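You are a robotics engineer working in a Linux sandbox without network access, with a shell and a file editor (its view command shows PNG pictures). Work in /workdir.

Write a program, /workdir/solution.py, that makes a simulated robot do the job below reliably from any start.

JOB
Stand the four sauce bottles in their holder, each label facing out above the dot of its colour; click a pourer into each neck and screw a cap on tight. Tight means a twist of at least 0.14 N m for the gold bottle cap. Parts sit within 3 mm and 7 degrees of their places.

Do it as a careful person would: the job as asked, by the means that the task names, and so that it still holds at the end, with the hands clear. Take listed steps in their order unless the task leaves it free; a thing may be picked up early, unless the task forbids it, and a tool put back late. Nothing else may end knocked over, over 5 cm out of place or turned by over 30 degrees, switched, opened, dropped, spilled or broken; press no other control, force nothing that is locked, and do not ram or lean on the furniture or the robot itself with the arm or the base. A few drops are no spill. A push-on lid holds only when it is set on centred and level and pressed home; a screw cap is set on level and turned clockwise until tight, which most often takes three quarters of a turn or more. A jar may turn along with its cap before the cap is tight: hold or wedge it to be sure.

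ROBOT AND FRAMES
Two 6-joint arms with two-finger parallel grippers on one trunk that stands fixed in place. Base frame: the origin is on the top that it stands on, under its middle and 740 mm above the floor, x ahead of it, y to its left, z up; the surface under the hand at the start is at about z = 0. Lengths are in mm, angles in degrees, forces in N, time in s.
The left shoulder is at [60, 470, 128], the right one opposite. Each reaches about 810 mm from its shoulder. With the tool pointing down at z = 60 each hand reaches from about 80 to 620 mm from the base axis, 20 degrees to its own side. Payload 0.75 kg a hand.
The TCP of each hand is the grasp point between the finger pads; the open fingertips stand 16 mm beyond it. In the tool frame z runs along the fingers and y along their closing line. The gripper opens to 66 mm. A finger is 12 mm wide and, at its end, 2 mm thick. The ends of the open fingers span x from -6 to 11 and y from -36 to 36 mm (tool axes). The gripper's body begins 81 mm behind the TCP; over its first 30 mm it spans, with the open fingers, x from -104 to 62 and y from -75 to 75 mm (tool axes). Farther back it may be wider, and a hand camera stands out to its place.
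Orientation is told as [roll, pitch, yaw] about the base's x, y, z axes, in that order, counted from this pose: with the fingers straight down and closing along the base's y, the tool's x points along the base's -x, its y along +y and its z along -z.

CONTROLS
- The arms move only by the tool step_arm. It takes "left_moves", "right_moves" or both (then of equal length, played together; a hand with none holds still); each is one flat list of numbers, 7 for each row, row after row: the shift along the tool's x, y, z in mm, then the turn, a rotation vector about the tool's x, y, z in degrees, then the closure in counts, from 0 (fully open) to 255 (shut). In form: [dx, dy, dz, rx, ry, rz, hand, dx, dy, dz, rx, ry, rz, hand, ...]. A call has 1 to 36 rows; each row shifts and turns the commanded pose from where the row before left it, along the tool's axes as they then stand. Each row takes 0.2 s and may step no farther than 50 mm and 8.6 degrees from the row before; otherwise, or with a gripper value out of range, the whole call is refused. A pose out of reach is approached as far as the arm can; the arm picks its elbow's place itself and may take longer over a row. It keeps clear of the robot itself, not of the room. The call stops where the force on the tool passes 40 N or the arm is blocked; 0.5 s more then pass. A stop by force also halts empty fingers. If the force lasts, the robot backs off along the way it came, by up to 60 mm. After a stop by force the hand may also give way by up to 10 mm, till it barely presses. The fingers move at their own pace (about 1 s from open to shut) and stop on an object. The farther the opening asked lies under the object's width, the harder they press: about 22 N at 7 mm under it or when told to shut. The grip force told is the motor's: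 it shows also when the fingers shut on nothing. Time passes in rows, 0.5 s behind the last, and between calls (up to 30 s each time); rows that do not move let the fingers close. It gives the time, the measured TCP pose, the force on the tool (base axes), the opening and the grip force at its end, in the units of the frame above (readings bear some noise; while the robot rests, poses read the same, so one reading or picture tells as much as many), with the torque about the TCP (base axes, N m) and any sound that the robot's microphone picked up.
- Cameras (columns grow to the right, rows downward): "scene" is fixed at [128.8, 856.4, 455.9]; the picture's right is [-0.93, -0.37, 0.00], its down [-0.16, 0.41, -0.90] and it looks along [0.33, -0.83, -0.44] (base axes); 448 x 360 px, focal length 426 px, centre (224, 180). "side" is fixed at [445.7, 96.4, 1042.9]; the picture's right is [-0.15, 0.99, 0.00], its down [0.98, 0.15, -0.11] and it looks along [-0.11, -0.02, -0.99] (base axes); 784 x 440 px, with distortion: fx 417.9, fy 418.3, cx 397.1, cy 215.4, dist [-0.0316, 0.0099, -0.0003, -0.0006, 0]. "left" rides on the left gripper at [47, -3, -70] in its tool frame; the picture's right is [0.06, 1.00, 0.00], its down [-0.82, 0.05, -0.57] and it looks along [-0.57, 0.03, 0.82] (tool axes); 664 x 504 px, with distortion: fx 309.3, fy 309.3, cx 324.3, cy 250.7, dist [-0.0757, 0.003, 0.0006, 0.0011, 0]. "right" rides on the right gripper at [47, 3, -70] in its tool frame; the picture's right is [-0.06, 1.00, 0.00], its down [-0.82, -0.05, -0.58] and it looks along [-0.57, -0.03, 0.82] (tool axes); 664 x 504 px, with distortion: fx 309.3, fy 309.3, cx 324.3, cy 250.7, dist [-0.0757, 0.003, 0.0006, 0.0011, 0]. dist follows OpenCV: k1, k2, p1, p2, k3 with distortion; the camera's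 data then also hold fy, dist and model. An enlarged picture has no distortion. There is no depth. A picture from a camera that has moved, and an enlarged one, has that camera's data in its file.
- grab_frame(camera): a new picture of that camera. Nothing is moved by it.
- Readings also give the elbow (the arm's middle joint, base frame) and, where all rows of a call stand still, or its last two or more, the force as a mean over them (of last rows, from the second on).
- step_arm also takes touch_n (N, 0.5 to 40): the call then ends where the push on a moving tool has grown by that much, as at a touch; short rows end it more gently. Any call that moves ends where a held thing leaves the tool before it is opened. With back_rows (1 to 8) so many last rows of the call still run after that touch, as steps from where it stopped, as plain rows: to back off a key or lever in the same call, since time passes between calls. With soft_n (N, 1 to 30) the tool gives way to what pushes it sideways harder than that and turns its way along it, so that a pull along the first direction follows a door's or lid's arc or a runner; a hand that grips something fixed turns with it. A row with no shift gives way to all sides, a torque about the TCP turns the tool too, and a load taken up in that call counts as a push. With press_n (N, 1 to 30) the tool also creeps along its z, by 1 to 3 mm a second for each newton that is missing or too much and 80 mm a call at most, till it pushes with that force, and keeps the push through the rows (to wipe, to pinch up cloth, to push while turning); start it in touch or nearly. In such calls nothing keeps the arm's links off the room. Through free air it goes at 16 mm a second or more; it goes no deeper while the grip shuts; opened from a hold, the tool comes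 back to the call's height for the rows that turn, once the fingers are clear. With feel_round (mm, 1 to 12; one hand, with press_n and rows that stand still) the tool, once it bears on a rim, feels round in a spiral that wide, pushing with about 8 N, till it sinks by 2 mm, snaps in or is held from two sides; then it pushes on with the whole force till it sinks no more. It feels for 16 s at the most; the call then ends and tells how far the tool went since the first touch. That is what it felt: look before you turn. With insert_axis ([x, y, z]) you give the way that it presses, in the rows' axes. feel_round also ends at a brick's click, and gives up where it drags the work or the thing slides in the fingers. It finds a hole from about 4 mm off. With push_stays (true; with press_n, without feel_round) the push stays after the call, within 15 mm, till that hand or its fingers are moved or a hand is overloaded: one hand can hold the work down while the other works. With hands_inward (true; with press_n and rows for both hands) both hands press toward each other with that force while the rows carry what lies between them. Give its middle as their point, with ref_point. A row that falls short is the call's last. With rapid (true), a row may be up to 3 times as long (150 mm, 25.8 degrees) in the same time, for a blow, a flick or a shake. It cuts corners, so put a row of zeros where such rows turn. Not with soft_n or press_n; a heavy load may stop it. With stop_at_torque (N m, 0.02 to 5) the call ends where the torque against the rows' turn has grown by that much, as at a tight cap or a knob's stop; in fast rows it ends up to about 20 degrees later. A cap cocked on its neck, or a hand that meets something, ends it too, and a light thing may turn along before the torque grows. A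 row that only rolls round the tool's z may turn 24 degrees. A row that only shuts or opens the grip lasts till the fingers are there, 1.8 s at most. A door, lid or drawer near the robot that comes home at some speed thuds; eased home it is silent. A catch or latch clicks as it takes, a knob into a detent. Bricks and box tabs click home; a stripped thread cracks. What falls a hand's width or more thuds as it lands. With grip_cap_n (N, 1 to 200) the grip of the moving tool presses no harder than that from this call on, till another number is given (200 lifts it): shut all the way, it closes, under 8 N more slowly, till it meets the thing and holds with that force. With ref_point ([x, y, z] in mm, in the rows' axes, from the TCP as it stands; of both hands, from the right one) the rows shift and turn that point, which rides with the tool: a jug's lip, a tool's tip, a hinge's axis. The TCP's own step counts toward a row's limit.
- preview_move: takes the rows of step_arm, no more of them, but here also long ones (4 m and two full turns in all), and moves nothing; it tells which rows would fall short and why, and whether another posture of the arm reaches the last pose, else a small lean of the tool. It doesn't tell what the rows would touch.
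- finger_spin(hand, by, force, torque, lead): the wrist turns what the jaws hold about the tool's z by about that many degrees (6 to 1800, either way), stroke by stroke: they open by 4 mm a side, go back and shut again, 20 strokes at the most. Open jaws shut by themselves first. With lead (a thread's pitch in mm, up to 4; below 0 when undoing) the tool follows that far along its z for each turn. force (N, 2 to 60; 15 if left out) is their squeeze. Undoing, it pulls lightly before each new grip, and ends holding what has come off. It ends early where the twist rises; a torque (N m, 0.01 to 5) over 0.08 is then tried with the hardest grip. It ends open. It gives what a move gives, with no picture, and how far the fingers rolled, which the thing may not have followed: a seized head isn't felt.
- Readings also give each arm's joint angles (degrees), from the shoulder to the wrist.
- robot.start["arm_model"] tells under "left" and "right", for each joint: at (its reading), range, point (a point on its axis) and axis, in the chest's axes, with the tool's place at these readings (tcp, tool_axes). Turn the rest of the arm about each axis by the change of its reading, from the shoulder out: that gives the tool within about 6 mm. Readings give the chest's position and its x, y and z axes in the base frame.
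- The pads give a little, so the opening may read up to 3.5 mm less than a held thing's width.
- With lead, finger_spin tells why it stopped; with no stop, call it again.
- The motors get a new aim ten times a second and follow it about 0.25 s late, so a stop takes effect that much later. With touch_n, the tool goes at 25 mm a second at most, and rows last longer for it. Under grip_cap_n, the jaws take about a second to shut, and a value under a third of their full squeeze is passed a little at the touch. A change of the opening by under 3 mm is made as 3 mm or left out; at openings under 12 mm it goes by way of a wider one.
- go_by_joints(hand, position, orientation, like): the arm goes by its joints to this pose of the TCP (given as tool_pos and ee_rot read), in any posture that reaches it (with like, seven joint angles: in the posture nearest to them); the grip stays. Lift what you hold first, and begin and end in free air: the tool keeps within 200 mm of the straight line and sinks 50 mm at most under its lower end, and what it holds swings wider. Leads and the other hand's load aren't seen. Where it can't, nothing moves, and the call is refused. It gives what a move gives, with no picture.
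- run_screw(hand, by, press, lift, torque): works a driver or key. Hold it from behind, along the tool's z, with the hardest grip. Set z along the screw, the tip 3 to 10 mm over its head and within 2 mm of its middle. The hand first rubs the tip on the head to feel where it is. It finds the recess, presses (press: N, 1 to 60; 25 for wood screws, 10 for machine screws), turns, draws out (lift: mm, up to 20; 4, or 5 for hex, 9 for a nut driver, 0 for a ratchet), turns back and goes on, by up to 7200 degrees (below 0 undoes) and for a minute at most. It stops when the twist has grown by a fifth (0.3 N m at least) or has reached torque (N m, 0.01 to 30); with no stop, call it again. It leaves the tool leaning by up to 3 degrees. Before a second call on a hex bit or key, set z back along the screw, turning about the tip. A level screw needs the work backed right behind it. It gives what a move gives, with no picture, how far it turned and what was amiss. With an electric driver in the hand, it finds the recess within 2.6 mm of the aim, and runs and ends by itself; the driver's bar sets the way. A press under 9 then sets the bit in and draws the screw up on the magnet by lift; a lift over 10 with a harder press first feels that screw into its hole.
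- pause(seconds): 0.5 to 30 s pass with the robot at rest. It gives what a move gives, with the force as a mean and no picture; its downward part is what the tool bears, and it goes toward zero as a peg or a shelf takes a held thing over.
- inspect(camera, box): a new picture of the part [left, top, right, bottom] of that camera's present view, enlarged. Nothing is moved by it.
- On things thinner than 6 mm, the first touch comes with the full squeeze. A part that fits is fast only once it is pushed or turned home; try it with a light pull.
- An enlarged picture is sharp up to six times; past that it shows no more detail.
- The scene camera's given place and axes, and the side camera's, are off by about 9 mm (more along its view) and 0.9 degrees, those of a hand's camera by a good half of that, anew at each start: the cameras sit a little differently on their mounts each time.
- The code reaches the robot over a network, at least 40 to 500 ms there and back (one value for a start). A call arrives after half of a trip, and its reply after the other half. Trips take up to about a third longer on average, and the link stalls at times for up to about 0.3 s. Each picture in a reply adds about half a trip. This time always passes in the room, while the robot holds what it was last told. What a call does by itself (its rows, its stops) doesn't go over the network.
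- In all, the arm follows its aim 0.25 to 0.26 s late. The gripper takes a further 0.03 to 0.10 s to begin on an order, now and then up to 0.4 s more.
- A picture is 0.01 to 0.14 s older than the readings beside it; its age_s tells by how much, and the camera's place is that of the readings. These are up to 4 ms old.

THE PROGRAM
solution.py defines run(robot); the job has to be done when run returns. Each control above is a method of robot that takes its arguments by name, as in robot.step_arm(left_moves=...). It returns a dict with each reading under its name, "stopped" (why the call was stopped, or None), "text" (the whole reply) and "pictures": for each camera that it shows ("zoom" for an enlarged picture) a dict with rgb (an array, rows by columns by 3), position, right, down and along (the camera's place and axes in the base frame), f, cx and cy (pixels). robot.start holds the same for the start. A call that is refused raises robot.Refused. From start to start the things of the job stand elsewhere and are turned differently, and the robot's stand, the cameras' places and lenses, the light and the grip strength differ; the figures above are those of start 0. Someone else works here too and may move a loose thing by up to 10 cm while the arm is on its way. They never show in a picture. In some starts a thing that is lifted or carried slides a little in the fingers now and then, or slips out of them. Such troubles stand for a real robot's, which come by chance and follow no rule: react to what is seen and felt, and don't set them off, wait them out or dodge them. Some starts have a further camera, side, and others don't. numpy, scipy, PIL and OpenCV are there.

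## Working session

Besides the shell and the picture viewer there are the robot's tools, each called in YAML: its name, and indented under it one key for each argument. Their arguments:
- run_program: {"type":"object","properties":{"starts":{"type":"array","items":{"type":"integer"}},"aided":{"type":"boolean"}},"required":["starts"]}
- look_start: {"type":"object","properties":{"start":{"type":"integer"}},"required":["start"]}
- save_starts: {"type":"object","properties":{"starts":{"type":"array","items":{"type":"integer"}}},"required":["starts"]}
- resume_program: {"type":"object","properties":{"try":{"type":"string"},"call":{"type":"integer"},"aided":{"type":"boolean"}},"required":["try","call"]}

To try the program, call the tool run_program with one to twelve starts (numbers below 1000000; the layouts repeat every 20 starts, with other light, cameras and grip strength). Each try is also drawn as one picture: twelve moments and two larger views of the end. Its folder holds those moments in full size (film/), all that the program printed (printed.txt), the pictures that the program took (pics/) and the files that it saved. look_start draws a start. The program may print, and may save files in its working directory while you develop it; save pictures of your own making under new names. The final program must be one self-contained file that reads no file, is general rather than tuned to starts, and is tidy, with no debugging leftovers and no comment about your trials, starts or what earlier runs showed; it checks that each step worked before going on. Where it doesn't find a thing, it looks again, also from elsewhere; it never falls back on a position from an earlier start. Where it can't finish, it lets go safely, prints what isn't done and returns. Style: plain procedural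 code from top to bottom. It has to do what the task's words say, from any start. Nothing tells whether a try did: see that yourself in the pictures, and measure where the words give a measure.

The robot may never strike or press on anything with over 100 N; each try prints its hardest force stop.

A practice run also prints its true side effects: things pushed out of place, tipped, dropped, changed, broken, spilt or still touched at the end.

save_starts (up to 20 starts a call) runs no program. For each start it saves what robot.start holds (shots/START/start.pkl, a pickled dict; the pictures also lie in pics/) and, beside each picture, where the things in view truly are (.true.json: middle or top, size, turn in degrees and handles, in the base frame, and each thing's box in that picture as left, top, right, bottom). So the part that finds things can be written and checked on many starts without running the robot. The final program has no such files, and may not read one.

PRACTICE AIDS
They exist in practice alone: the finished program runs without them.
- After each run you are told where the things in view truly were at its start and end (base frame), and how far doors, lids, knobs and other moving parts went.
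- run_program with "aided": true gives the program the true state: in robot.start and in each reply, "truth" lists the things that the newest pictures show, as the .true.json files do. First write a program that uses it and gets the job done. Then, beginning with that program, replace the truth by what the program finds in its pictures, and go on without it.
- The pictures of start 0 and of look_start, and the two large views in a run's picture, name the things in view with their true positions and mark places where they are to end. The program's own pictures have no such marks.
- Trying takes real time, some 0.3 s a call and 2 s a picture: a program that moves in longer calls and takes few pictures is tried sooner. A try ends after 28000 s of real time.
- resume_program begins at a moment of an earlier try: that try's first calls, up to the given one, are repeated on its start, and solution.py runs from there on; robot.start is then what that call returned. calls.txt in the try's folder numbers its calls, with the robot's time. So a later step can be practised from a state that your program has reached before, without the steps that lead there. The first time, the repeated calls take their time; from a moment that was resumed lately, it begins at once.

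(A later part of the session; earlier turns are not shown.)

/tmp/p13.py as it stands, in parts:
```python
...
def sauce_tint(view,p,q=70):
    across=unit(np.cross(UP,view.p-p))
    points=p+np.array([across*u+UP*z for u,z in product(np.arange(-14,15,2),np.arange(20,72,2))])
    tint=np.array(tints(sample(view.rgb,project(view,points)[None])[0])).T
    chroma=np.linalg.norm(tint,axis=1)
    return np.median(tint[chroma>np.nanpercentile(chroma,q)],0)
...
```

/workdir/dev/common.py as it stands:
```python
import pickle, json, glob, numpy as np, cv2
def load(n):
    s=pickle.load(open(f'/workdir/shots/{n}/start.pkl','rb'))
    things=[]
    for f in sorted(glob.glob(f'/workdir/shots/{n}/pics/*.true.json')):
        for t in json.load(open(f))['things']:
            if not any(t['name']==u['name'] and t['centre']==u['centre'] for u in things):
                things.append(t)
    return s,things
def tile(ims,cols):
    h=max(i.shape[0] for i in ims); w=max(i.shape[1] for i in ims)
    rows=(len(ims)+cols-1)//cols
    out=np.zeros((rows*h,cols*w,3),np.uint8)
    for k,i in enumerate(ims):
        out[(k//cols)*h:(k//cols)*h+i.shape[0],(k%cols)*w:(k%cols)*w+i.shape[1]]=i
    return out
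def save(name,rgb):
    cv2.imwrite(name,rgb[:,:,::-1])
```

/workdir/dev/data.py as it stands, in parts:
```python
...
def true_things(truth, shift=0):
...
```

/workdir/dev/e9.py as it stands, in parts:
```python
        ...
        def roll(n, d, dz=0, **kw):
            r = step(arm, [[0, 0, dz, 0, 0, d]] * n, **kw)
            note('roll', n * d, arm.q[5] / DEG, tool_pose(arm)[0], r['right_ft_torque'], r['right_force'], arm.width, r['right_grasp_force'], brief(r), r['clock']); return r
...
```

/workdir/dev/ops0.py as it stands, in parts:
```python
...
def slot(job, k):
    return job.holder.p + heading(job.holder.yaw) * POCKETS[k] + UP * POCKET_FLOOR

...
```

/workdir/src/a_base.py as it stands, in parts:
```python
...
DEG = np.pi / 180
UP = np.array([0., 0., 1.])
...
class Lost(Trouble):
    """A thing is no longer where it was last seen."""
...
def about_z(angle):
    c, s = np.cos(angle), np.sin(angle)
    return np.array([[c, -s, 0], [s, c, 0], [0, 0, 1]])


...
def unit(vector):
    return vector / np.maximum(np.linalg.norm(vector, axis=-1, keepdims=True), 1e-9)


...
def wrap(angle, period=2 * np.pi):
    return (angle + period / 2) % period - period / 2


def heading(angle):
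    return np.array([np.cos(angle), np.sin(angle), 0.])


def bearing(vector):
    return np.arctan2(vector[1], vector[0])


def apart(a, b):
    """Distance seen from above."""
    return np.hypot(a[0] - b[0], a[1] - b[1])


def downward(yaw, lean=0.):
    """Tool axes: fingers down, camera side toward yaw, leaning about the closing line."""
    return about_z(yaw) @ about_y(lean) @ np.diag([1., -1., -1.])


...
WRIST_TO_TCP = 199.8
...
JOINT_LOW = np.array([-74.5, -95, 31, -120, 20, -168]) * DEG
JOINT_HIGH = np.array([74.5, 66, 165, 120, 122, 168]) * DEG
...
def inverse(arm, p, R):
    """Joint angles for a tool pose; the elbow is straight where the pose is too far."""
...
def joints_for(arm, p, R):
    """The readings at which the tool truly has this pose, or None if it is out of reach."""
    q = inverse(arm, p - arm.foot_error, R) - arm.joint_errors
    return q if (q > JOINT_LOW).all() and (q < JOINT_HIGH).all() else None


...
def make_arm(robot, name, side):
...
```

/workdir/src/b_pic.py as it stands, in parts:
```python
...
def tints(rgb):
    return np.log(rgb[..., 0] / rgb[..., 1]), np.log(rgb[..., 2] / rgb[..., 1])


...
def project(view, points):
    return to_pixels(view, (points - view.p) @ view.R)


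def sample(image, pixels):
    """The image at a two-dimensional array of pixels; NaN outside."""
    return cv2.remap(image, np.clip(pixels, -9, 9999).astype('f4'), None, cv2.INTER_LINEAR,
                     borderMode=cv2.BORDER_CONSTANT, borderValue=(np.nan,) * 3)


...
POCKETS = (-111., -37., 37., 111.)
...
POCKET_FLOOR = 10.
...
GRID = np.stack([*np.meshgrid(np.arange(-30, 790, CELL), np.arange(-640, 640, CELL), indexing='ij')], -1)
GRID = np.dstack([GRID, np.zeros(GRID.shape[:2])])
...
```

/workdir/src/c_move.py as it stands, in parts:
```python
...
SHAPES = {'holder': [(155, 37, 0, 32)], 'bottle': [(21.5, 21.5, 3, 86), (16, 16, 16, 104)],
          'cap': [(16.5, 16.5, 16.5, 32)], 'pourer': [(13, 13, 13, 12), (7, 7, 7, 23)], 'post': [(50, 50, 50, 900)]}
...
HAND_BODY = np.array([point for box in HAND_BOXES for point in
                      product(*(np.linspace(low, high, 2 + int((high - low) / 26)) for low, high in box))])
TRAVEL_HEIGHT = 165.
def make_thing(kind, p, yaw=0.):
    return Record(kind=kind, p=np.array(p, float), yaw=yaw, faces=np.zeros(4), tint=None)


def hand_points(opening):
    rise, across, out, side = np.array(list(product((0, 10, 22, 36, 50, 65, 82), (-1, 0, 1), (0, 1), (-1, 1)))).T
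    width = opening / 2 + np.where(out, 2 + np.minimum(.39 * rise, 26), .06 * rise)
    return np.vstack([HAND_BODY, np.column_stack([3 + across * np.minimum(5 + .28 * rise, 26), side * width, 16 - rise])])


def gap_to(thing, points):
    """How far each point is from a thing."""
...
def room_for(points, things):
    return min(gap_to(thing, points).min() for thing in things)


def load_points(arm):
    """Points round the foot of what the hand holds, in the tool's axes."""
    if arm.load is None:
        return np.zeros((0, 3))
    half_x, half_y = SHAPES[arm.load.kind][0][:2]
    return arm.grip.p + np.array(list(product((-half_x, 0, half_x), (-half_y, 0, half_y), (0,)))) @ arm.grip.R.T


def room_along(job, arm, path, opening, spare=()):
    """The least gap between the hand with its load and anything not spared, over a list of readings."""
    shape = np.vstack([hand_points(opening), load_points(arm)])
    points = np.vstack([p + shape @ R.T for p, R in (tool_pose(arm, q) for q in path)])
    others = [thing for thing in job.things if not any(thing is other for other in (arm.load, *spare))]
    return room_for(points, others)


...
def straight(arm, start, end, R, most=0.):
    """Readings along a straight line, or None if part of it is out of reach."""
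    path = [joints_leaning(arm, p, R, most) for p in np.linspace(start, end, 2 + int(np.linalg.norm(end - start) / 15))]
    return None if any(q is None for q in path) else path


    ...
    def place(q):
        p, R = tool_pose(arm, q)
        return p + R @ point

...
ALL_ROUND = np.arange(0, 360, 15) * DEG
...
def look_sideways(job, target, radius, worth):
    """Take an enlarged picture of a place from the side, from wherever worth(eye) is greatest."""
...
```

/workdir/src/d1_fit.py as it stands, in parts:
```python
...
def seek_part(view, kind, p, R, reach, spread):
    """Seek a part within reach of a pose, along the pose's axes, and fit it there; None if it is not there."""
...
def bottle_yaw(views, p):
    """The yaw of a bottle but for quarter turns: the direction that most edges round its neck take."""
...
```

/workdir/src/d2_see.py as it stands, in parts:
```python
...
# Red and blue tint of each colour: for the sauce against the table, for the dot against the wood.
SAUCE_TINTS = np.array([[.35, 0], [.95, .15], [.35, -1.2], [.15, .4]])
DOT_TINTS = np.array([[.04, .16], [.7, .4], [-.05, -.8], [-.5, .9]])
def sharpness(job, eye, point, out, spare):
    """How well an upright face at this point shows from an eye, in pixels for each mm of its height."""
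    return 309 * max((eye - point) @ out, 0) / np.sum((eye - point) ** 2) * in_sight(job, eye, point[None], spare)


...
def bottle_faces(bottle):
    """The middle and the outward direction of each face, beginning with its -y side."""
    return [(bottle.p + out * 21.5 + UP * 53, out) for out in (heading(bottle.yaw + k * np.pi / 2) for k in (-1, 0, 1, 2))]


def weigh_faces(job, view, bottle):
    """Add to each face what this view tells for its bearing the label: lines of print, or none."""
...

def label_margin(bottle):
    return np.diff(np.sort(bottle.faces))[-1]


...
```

View /workdir/view/a.png

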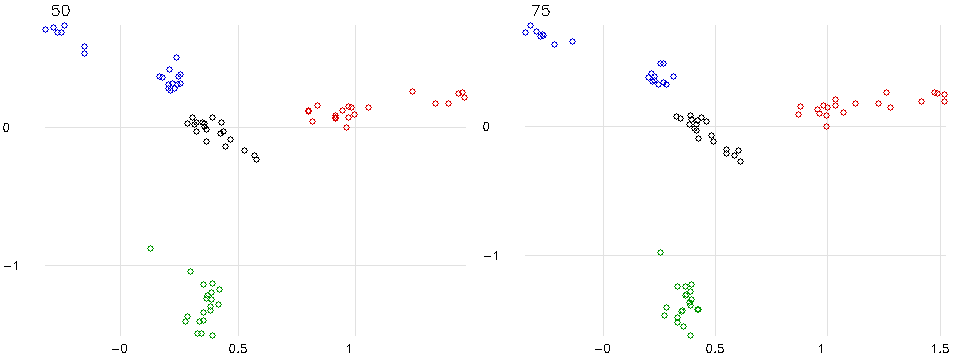

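```bash
cd /workdir; python3 - <<'E'
s=open('src/d2_see.py').read()
s=s.replace("SAUCE_TINTS = np.array([[.35, 0], [.95, .15], [.35, -1.2], [.15, .4]])","SAUCE_TINTS = np.array([[.45, -.05], [1.1, .15], [.35, -1.35], [.15, .5]])")
a=s.index('def label_margin')
s=s[:a]+'''def sauce_tint(view, p):
    """The red and blue tint of the most colourful part of a bottle."""
    across = unit(np.cross(UP, view.p - p))
    points = p + np.array([across * side + UP * height for side, height in product(range(-14, 15, 2), range(20, 72, 2))])
    tint = np.column_stack(tints(sample(view.rgb, project(view, points)[None])[0]))
    strength = np.linalg.norm(tint, axis=1)
    return np.median(tint[strength >= np.nanpercentile(strength, 75)], 0)


def label_is_known(bottle):
    return np.diff(np.sort(bottle.faces))[-1] > .3


def read_label(job, bottle):
    """Look at a bottle from the side till it is clear which face bears the label, as far as it can be seen there.

    The bottle's yaw is then turned to put the label on its -y side.
    """
    eyes, misses = [], 0

    def worth(eye):
        shown = [sharpness(job, eye, middle, out, bottle) for (middle, out), weight
                 in zip(bottle_faces(bottle), bottle.faces) if weight >= bottle.faces.max() - .3 or bottle.tint is None]
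        return sum(min(value, .5) for value in shown if value > .25) * all(apart(eye, old) > 70 for old in eyes)

    while not label_is_known(bottle) and len(eyes) < 5:
        view = look_sideways(job, bottle.p + UP * 55, 68, worth)
        if view is None:
            break
        eyes.append(view.p)
        fit = seek_part(view, 'bottle', bottle.p, np.eye(3), (14, 14, 0), [3, 3, 1, 0, 0, 0])
        misses += fit is None
        if misses == 2:
            raise Lost('a bottle is not where it was')
        if fit:
            bottle.p, bottle.tint = fit.p, sauce_tint(view, fit.p)
            bottle.yaw += wrap(bottle_yaw([view], fit.p) - bottle.yaw, np.pi / 2)
            weigh_faces(job, view, bottle)
    face = bottle.faces.argmax()
    bottle.yaw, bottle.faces = bottle.yaw + face * np.pi / 2, np.roll(bottle.faces, -face)
'''
open('src/d2_see.py','w').write(s)
E
cat > src/e_plan.py <<'E'


# ---------------------------------------------------------------- planning grips

# For each kind: the fingertips' height above its foot, its place along the tool's x, its width there,
# the opening to come down with, and how far above the grip the first and the last look are taken.
HOLDS = {'bottle': Record(height=50, ahead=3., width=43, opening=62, far=110, near=62),
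         'cap': Record(height=13, ahead=1., width=32, opening=52, far=110, near=32),
         'pourer': Record(height=14, ahead=2.5, width=12.5, opening=34, far=110, near=28),
         'holder': Record(height=16, ahead=3., width=29.4, opening=46, far=130, near=40)}
LEANS = np.array([0, -8, 8, -15, 15, -22, 22, -30, 30, -38, 38]) * DEG
# The height of each part's foot when it is in its place.
SEATS = {'bottle': POCKET_FLOOR, 'pourer': 105., 'cap': 100.}
UPRIGHT_REACH = 550.


def make_grip(kind, lean=0., quarter=0, along=0.):
    """A way to hold a thing, told as the pose of its foot in the tool's axes."""
    hold, R = HOLDS[kind], downward(quarter * np.pi / 2, lean)
    return Record(p=[hold.ahead, 0, 11] - R.T @ [along, 0, hold.height + 5], R=R.T)


def hand_pose(grip, p, yaw):
    """Where the tool is when the thing that it holds stands at p, turned by yaw."""
    R = about_z(yaw) @ grip.R.T
    return p - R @ grip.p, R


def way_down(arm, grip, p, yaw, back=0.):
    """Readings from travelling height down to back short of a grip, or None if that is out of reach."""
    at, R = hand_pose(grip, p, yaw)
    if joints_for(arm, at, R) is None:
        return None
    end = at - R[:, 2] * back
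    lowest = (end + np.vstack([hand_points(66), load_points(arm)]) @ R.T)[:, 2].min()
    return straight(arm, end + UP * max(TRAVEL_HEIGHT - lowest, 1), end, R, 28 * DEG)


def rate_grip(job, arm, kind, grip, p, yaw, spare):
    """What it costs to have the hand at this grip; infinite if it cannot be there."""
    at, R = hand_pose(grip, p, yaw)
    q, hold = joints_for(arm, at, R), HOLDS[kind]
    if q is None or abs(q[5]) > JOINT_HIGH[5] - 8 * DEG or joints_for(arm, at + UP * 25, R) is None:
        return np.inf
    ways = way_down(arm, grip, p, yaw), way_down(arm, grip, p, yaw, hold.far)
    if ways[0] is None or ways[1] is None:
        return np.inf
    room = min(room_along(job, arm, ways[0], hold.opening, spare), room_along(job, arm, ways[1], 66, spare),
               (at + HAND_BODY @ R.T)[:, 2].min() - 10)
    limits = np.minimum(q - JOINT_LOW, JOINT_HIGH - q)[[0, 2, 4]].min()
    return np.inf if room < 3 else 60 / min(room, 30) + abs(q[5]) / 2 + 6 / (1 + limits / DEG)


def best_yaw(job, arm, kind, grip, p, spare):
    return min((rate_grip(job, arm, kind, grip, p, yaw, spare), yaw) for yaw in ALL_ROUND)


def ways_to_pick(job, arm, thing, lean):
    """The ways for an arm to take a thing with this lean, the cheapest first."""
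    if apart(thing.p, arm.shoulder) > 610 + WRIST_TO_TCP * abs(np.sin(lean)):
        return []
    quarters, yaws = (range(4), [thing.yaw]) if thing.kind == 'bottle' else ([0], ALL_ROUND)
    ways = [Record(arm=arm, thing=thing, grip=make_grip(thing.kind, lean, quarter), yaw=yaw)
            for quarter, yaw in product(quarters, yaws)]
    for way in ways:
        way.cost = rate_grip(job, arm, thing.kind, way.grip, thing.p, way.yaw, [thing])
    return sorted((way for way in ways if way.cost < np.inf), key=lambda way: way.cost)


def slack(arm, points):
    """How far places lie inside the part of the table over which the arm can point straight down."""
    x, y = np.moveaxis((points - arm.shoulder - arm.foot_error)[..., :2], -1, 0)
    distance, waist = np.hypot(x, y), abs(np.arctan2(y, x) - arm.joint_errors[0])
    return np.min([UPRIGHT_REACH - distance, (JOINT_HIGH[0] - waist) * distance, distance - 190], 0)


def slot_place(job, slot, kind):
    return job.holder.p + heading(job.holder.yaw) * slot.x + UP * SEATS[kind]


def arms_for(job, slot):
    """The arms that can work at a slot, leaving out one that is at full stretch if the other is not."""
    slacks = np.array([slack(arm, slot_place(job, slot, 'cap')) for arm in job.arms])
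    return [arm for arm, own in zip(job.arms, slacks) if own >= min(slacks.max(), 20)]


def plan_direct(job, thing, slot):
    """The cheapest way to take a part from straight above and bring it to a slot, or None."""
    ways = [way for arm in arms_for(job, slot) for way in ways_to_pick(job, arm, thing, 0.)]
    if thing.kind == 'bottle':
        for way in ways:
            way.cost += rate_grip(job, way.arm, 'bottle', way.grip, slot_place(job, slot, 'bottle'), job.holder.yaw, [thing]) / 3
    return min((way for way in ways if way.cost < np.inf), key=lambda way: way.cost, default=None)


def free_spots(job, thing, takers):
    """Clear places on the table for a thing, in reach of one of the takers, and how far from ideal each is."""
    spots = GRID[::5, ::5].reshape(-1, 3)
    gaps = np.min([gap_to(other, spots + UP * 10) for other in job.things if other is not thing], 0)
    slacks = np.max([slack(taker, spots) for taker in takers], 0)
    keep = (gaps > 42) & (slacks > 0) & (spots[:, 0] > 130) & (spots[:, 0] < 500) & (abs(spots[:, 1]) < 420)
    return spots[keep], (2 * np.maximum(75 - gaps, 0) + np.maximum(25 - slacks, 0))[keep]


def plan_spot(job, arm, thing, grip, spots, flaws):
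    """The best of these spots to set a thing down on with this grip, and its yaw there; or None."""
    distances = np.linalg.norm((spots - arm.shoulder)[:, :2], axis=1)
    span = 580 + WRIST_TO_TCP * np.hypot(*grip.R[2, :2])
    flaws = flaws + np.maximum(distances - span + 60, 0) + np.linalg.norm(spots - thing.p, axis=1) / 10
    order = [k for k in np.argsort(flaws) if distances[k] < span and abs(bearing(spots[k] - arm.shoulder)) < 72 * DEG]
    for k in order[:60:4]:
        cost, yaw = best_yaw(job, arm, thing.kind, grip, spots[k], [thing])
        if cost < 9:
            return spots[k], yaw
    return None


def plan_relay(job, thing, takers):
    """A way to take a thing, and a spot and yaw to set it down at for one of the takers."""
    spots, flaws = free_spots(job, thing, takers)
    elsewhere = np.linalg.norm(spots - thing.p, axis=1) > 35
    for lean, arm in product(LEANS, job.arms):
        for way in ways_to_pick(job, arm, thing, lean)[:1 + (thing.kind == 'bottle')]:
            found = way.cost < 14 and plan_spot(job, arm, thing, way.grip, spots[elsewhere], flaws[elsewhere])
            if found:
                return way, *found
    return None


def plan_holder(job):
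    """Where the holder should stand so that a hand can turn over each slot, as near as may be to where it is.

    Gives the holder at a few points of its way there, or nothing if it may stay.
    """
    holder = job.holder
    moves = np.array(list(product(np.arange(-140, 141, 5), np.arange(-140, 141, 5), np.arange(-45, 46, 3) * DEG)))
    along = np.column_stack([np.cos(holder.yaw + moves[:, 2]), np.sin(holder.yaw + moves[:, 2]), 0 * moves[:, 2]])
    slots = (holder.p + moves * [1, 1, 0])[:, None] + along[:, None] * np.array(POCKETS)[:, None]
    fixed = [thing for thing in job.things if thing.kind in ('post', 'leaflet')]
    slacks = np.min([np.max([slack(arm, slots) for arm in job.arms], 0)]
                    + [gap_to(thing, slots.reshape(-1, 3) + UP * height).reshape(-1, 4) - need
                       for thing in fixed for height, need in ((20, 35), (215, 100))], (0, 2))
    size = np.hypot(np.hypot(*moves.T[:2]) / 45, moves[:, 2] / (27 * DEG))
    if slacks[size.argmin()] > 7:
        return []
    costs = size + 2 * np.maximum(size - 1, 0) + np.maximum(22 - slacks, 0) / 15 + 100 * (slacks < 12)
    best = (np.inf,)
    for k in np.argsort(costs)[:400]:
        way = [make_thing('holder', holder.p + moves[k] * [share, share, 0], holder.yaw + moves[k, 2] * share)
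               for share in (.2, .4, .6, .8, 1)]
        best = min(best, (costs[k] + .4 * len(in_the_way(job, way)), k, way))
    return best[2]


def in_the_way(job, way):
    """The loose parts that the holder would brush on its way."""
    return [thing for thing in job.things if thing.kind in SEATS
            and room_for(thing.p[None] + 10 * UP, way) < SHAPES[thing.kind][0][0] * 1.3 + 4
            and room_for(thing.p[None] + 10 * UP, way) < gap_to(job.holder, thing.p[None] + 10 * UP)[0] - 1]


def plan_holder_grip(job, goal):
    """A way to take the holder by a wall between two pockets and carry it to its goal, or None."""
    ways = []
    for arm, lean, quarter, along in product(job.arms, LEANS[:7], (1, 3), (0, -74, 74)):
        grip = make_grip('holder', lean, quarter, along)
        cost = sum(rate_grip(job, arm, 'holder', grip, at.p, at.yaw, [job.holder]) for at in (job.holder, goal))
        rolls = [inverse(arm, *hand_pose(grip, at.p, at.yaw))[5] for at in (job.holder, goal)]
        if cost < np.inf and abs(rolls[0] - rolls[1]) < np.pi:
            ways.append(Record(arm=arm, thing=job.holder, grip=grip, yaw=job.holder.yaw, cost=cost + abs(lean) * 20 + abs(along) / 30))
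    return min(ways, key=lambda way: way.cost, default=None)
E
cat > /tmp/m1.py <<'E'
exec(open('/workdir/dev/data.py').read())
from common import load
import time
def mock(n):
    s,T=load(n); T=true_things(T); rb=Record(start=s)
    job=Record(arms=[make_arm(rb,'left',1),make_arm(rb,'right',-1)],things=[make_thing('post',(0,0,0))]+T)
    if not any(t.kind=='leaflet' for t in T): job.things.append(make_thing('leaflet',(500,0,0)))
    job.holder=[t for t in T if t.kind=='holder'][0]
    job.slots=[Record(x=x,colour=k,parts=[],done=0) for k,x in enumerate(POCKETS)]
    return job
def relay(job,t,takers):
    r=plan_relay(job,t,takers)
    if r is None: return ' [NO RELAY %s %s]'%(t.kind,t.p[:2])
    way,spot,yaw=r; t.p=spot; t.yaw=yaw
    return ' [%s %s%.0f c%.0f]'%(t.kind[0],way.arm.name[0],np.arcsin(way.grip.R[2,:2]@way.grip.R[0,:2]*0+np.hypot(*way.grip.R[2,:2]))/DEG,way.cost)
for n in map(int,sys.argv[1:]):
    job=mock(n); t0=time.time(); s=''
    way=plan_holder(job)
    if way:
        g=way[-1]; s+='holder %s %.0f'%((g.p-job.holder.p)[:2],(g.yaw-job.holder.yaw)/DEG)
        job.things+=way
        for t in in_the_way(job,way): s+=relay(job,t,job.arms)
        job.things=job.things[:-5]
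        w=plan_holder_grip(job,g); s+=' grip %s'%(w and (w.arm.name,round(w.cost,1),(w.grip.R.T@([3,0,11]-w.grip.p))[0].round(),(np.arcsin(np.hypot(*w.grip.R[2,:2]))/DEG).round()),)
        job.holder.p,job.holder.yaw=g.p,g.yaw
    s+=' slots '+'/'.join(''.join(a.name[0] for a in arms_for(job,sl))+'%.0f'%max(slack(a,slot_place(job,sl,'cap')) for a in job.arms) for sl in job.slots)
    for kind in ('bottle','pourer','cap'):
        todo=list(job.slots); loose=[t for t in job.things if t.kind==kind]; tries=0
        while todo and tries<12:
            tries+=1
            pairs=[(t,sl) for t in loose for sl in todo if kind!='bottle' or t.name[0]=='crlb'[sl.colour]]
            opts=[(w.cost-apart(t.p,job.arms[w.arm is job.arms[0]].shoulder)/40,k,w,sl) for k,(t,sl) in enumerate(pairs) for w in [plan_direct(job,t,sl)] if w]
            if opts:
                _,_,w,sl=min(opts); t=w.thing; t.p=slot_place(job,sl,kind); t.yaw=job.holder.yaw
                loose=[o for o in loose if o is not t]; todo=[o for o in todo if o is not sl]; s+=' %s%s%.0f'%(kind[0],w.arm.name[0],w.cost)
            else:
                t,sl=min(pairs,key=lambda pr:min(apart(pr[0].p,a.shoulder) for a in arms_for(job,pr[1]))); s+=relay(job,t,arms_for(job,sl))
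        if todo: s+=' FAILED'
    print(n,s,'%.0fs'%(time.time()-t0),flush=True)
E
(python3 /tmp/m1.py 0 1 2 3 4 5 6 7 8 9 > /tmp/a.txt 2>&1 & python3 /tmp/m1.py 10 11 12 13 14 15 16 17 18 19 > /tmp/b.txt 2>&1; wait); cat /tmp/a.txt /tmp/b.txt | cut -c1-420
```

```text
0  slots l21/l95/l156/l109 bl3 bl4 [NO RELAY bottle [668. 256.]] [NO RELAY bottle [668. 256.]] [NO RELAY bottle [668. 256.]] [NO RELAY bottle [668. 256.]] [NO RELAY bottle [668. 256.]] [NO RELAY bottle [668. 256.]] [NO RELAY bottle [668. 256.]] [NO RELAY bottle [668. 256.]] [NO RELAY bottle [668. 256.]] [NO RELAY bottle [668. 256.]] FAILED pl2 pl3 pl2 pl2 [c l8 c3] cl2 [c r0 c2] cl3 [c r0 c2] cl3 [c r0 c2] cl4 15s
1 holder [-55. -15.] -24 grip ('left', np.float64(5.6), np.float64(0.0), np.float64(0.0)) slots r14/l15/l77/l135 bl3 bl3 br12 [b r0 c2] bl5 pl2 pl3 pl3 [p l0 c9] pr3 cr2 [c r0 c3] cl4 [c r0 c3] cl3 [c r0 c2] cl4 15s
2 holder [65. 20.] -42 grip ('left', np.float64(7.6), np.float64(0.0), np.float64(0.0)) slots l21/l60/l100/l63 bl3 bl4 [b r0 c2] bl5 [b r0 c6] bl5 pl2 pl7 [p l8 c4] pl2 [p r0 c2] pl7 cl13 [c r8 c5] cl4 [c r0 c3] cl4 [c r0 c2] cl4 13s
3  slots r123/r100/r58/l84 bl4 br4 [b l8 c2] br4 [b l0 c2] br4 pl2 [p l8 c5] pr3 [p l0 c2] pr4 [p l15 c12] pr3 cr2 cr2 cr3 [c r0 c2] cl5 14s
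4  slots r75/r48/l56/l28 br4 [b l15 c4] bl4 [b l30 c2] br4 [b r0 c2] bl8 pl2 pl2 [p r22 c10] pr4 [p l30 c2] pr2 cr2 cr2 [c r8 c2] cl3 [c r8 c4] cl5 18s
5  slots l161/l150/l94/l34 bl4 bl4 [b l8 c4] bl4 [b r0 c3] bl5 pl3 pl6 pl5 pl6 cl4 [c r0 c2] cl4 [c r0 c2] cl4 [c r0 c2] cl4 14s
6 holder [ 20. -10.] 3 grip ('right', np.float64(5.8), np.float64(0.0), np.float64(0.0)) slots r22/r92/r165/r127 br4 br3 [b l0 c2] br4 [b l0 c2] br4 [p l0 c3] pr3 [p l0 c5] pr3 [p l0 c2] pr3 [p l0 c2] pr3 cr2 cr3 cr3 cr4 19s
7  slots r80/r130/r95/r23 br3 br4 [b l0 c3] br5 [b l0 c3] br4 [p l8 c4] pr3 [p l0 c2] pr3 [p l0 c2] pr3 [p l0 c2] pr3 cr2 cr3 cr3 cr3 17s
8  slots r131/r78/r21/l8 br3 bl3 br5 [b l8 c7] br5 pl2 pr7 [p l0 c2] pr3 [p l0 c5] pr3 cr2 cr3 cr2 cl4 14s
9 holder [-15.  10.] 9 grip ('left', np.float64(6.3), np.float64(0.0), np.float64(0.0)) slots l23/l65/l98/l69 bl4 bl4 [b r0 c2] bl5 [b r0 c3] bl5 pl2 pl2 pl2 pl10 [c r0 c2] cl4 [c r0 c3] cl4 [c r0 c2] cl4 [c r0 c2] cl4 17s
10  slots l136/l151/l83/l18 bl4 bl4 [b l8 c4] bl5 [b r0 c3] bl4 pl2 pl2 pl2 [p r0 c2] pl3 cl4 [c l22 c4] cl2 [c r0 c2] cl4 [c r0 c2] cl4 12s
11  slots r37/r72/r82/r8 br3 br3 [b l0 c3] br5 [b l0 c2] br7 [p l0 c2] pr4 [p l0 c4] pr4 [p l0 c3] pr4 [p l8 c4] pr4 cr3 cr2 cr3 cr7 15s
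12 holder [-25.   5.] 3 grip ('right', np.float64(5.5), np.float64(0.0), np.float64(0.0)) slots r71/r22/l22/l88 bl3 br4 [b l0 c2] br5 [b r0 c2] bl4 pl2 pl3 pr5 [p l0 c3] pr3 cr2 cr3 [c r22 c4] cl4 [c r0 c3] cl4 14s
13 holder [20. -5.] 12 grip ('left', np.float64(5.9), np.float64(0.0), np.float64(0.0)) slots r22/lr54/l29/l24 bl3 br4 bl3 [b r8 c3] bl4 pl2 pl3 pl2 [p l0 c3] pr9 cr2 cr2 [c r0 c2] cl6 [c r0 c2] cl6 16s
14 holder [35.  5.] -12 grip ('left', np.float64(5.3), np.float64(0.0), np.float64(0.0)) slots l22/l91/l162/l118 bl4 bl3 bl4 [b r0 c2] bl4 pl2 pl2 pl2 pl3 [c r0 c3] cl4 [c r0 c2] cl3 [c r0 c2] cl4 [c r0 c2] cl4 18s
15 holder [-50.  30.] 3 grip ('right', np.float64(5.6), np.float64(0.0), np.float64(0.0)) slots l76/l13/r13/r65 bl3 br5 [b r0 c3] bl5 [b l0 c2] br5 pl2 pl3 [p l0 c13] pr3 [p l0 c2] pr3 cr2 cr2 [c l22 c7] cl3 [c r0 c4] cl3 16s
16 holder [60. 10.] -33 grip ('right', np.float64(6.9), np.float64(0.0), np.float64(0.0)) slots l19/lr56/r43/r47 br4 bl5 [b l8 c4] br4 [b r0 c2] bl11 pl2 pl2 [p l8 c12] pr6 [p l8 c2] pr6 cr2 cr2 cr2 [c r8 c4] cl18 14s
17 holder [-45. -40.] -9 grip ('left', np.float64(5.9), np.float64(0.0), np.float64(0.0)) slots r18/r14/l29/l89 bl4 [b r8 c4] br4 [b r0 c3] bl7 [b l0 c3] br4 pl2 pl2 [p l0 c2] pr6 [p l0 c2] pr6 cr2 cr2 [c r8 c4] cl6 [c r8 c10] cl6 15s
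18  slots l141/l172/l117/l57 bl3 bl3 [b r0 c2] bl4 [b r0 c2] bl4 pl2 pl3 pl4 [p l15 c6] pl3 cl4 [c l8 c5] cl3 [c r0 c2] cl3 [c r0 c2] cl3 14s
19  slots l29/l87/l140/l175 bl3 bl3 bl4 [b r0 c2] bl4 pl2 pl2 pl2 pl3 cl3 [c r0 c3] cl3 [c r0 c2] cl3 [c r0 c4] cl3 15s
```

```bash
cd /workdir; python3 - <<'E'
s=open('src/e_plan.py').read()
s=s.replace("LEANS = np.array([0, -8, 8, -15, 15, -22, 22, -30, 30, -38, 38]) * DEG","LEANS = np.array(sorted(range(-63, 64, 7), key=abs)) * DEG")
a=s.index("    for lean, arm in product(LEANS, job.arms):\n        for way in ways_to_pick"); b=s.index("def plan_holder(")
s=s[:a]+'''    ways = [(way.cost + 7 * abs(lean), way) for lean, arm in product(LEANS, job.arms)
            for way in ways_to_pick(job, arm, thing, lean)[:1]]
    for _, way in sorted(ways, key=lambda item: item[0]):
        found = plan_spot(job, way.arm, thing, way.grip, spots[elsewhere], flaws[elsewhere])
        if found:
            return way, *found
    return None


'''+s[b:]
open('src/e_plan.py','w').write(s)
E
cat > /tmp/m2.py <<'E'
sys_argv=[]
import sys; sys.argv=sys.argv[:1]
exec(open('/tmp/m1.py').read())
job=mock(0); t=[t for t in job.things if t.name.startswith('blue')][0] if 0 else [t for t in job.things[1:] if t.name.startswith('blue')][0]
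print(t.p,t.yaw/DEG); arm=job.arms[0]
for lean in LEANS:
    for qd in range(4):
        g=make_grip('bottle',lean,qd); at,R=hand_pose(g,t.p,t.yaw); q=joints_for(arm,at,R)
        if q is not None:
            w=way_down(arm,g,t.p,t.yaw),way_down(arm,g,t.p,t.yaw,110)
            print(round(lean/DEG),qd,q/DEG,[None if x is None else round(room_along(job,arm,x,62,[t])) for x in w],rate_grip(job,arm,'bottle',g,t.p,t.yaw,[t]))
E
python3 /tmp/m2.py
```

```text
[668. 256.   0.] -114.0
21 3 [-18.81  51.73  40.98  -2.03  66.38   5.66] [-9, 27] inf
28 3 [-18.58  44.88  55.88  -3.25  51.39   6.82] [-6, 32] inf
35 3 [-18.35  40.43  66.7   -5.24  38.12   8.76] [-1, 37] inf
-42 1 [ -18.08   36.95   77.1    -9.62   24.4  -166.81] [2, 29] inf
42 3 [-18.13  37.46  75.33  -9.1   25.64  12.59] [2, 41] inf
```

```bash
cd /workdir; python3 - <<'E'
s=open('src/e_plan.py').read()
s=s.replace("R.T @ [along, 0, hold.height + 5], R=R.T)","R.T @ [along, 0, hold.height * (1 + abs(np.sin(lean)) / 5) + 5], R=R.T)")
s=s.replace("width=43, opening=62","width=43, opening=57").replace("np.inf if room < 3","np.inf if room < 1").replace("range(-63, 64, 7)","range(-49, 50, 7)")
open('src/e_plan.py','w').write(s)
E
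sed -i 's/x,62,/x,57,/' /tmp/m2.py; python3 /tmp/m2.py; python3 /tmp/m1.py 0 4 16
```

```text
[668. 256.   0.] -114.0
21 3 [-18.81  51.68  40.4   -2.02  67.02   5.64] [-7, 29] inf
28 3 [-18.58  44.65  55.39  -3.22  52.11   6.77] [-4, 33] inf
35 3 [-18.35  40.05  66.24  -5.15  38.95   8.64] [1, 39] 48.477581339802796
-42 1 [ -18.08   36.4    76.72   -9.29   25.33 -167.18] [5, 35] inf
42 3 [-18.13  36.93  74.92  -8.8   26.57  12.26] [5, 44] 13.841814117603219
0  slots l21/l95/l156/l109 bl3 bl4 [b l42 c14] bl4 [b r0 c2] bl5 pl2 pl3 pl2 pl3 [c l7 c2] cl2 [c r0 c2] cl3 [c r0 c2] cl3 [c r0 c2] cl4 31s
4  slots r75/r48/l56/l28 br4 [b l14 c4] bl4 [b l14 c3] br6 [b r0 c2] bl8 pl2 pl2 [p r21 c3] pr4 [p l28 c2] pr2 cr2 cr2 [c r7 c2] cl15 [c r7 c3] cl9 23s
16 holder [60. 10.] -33 grip ('right', np.float64(6.9), np.float64(0.0), np.float64(0.0)) slots l19/lr56/r43/r47 br4 bl5 [b l14 c3] br4 [b r0 c2] bl10 pl2 pl2 [p l21 c5] pr4 [p l7 c2] pr6 cr2 cr2 cr2 [c r14 c4] cl3 19s
```

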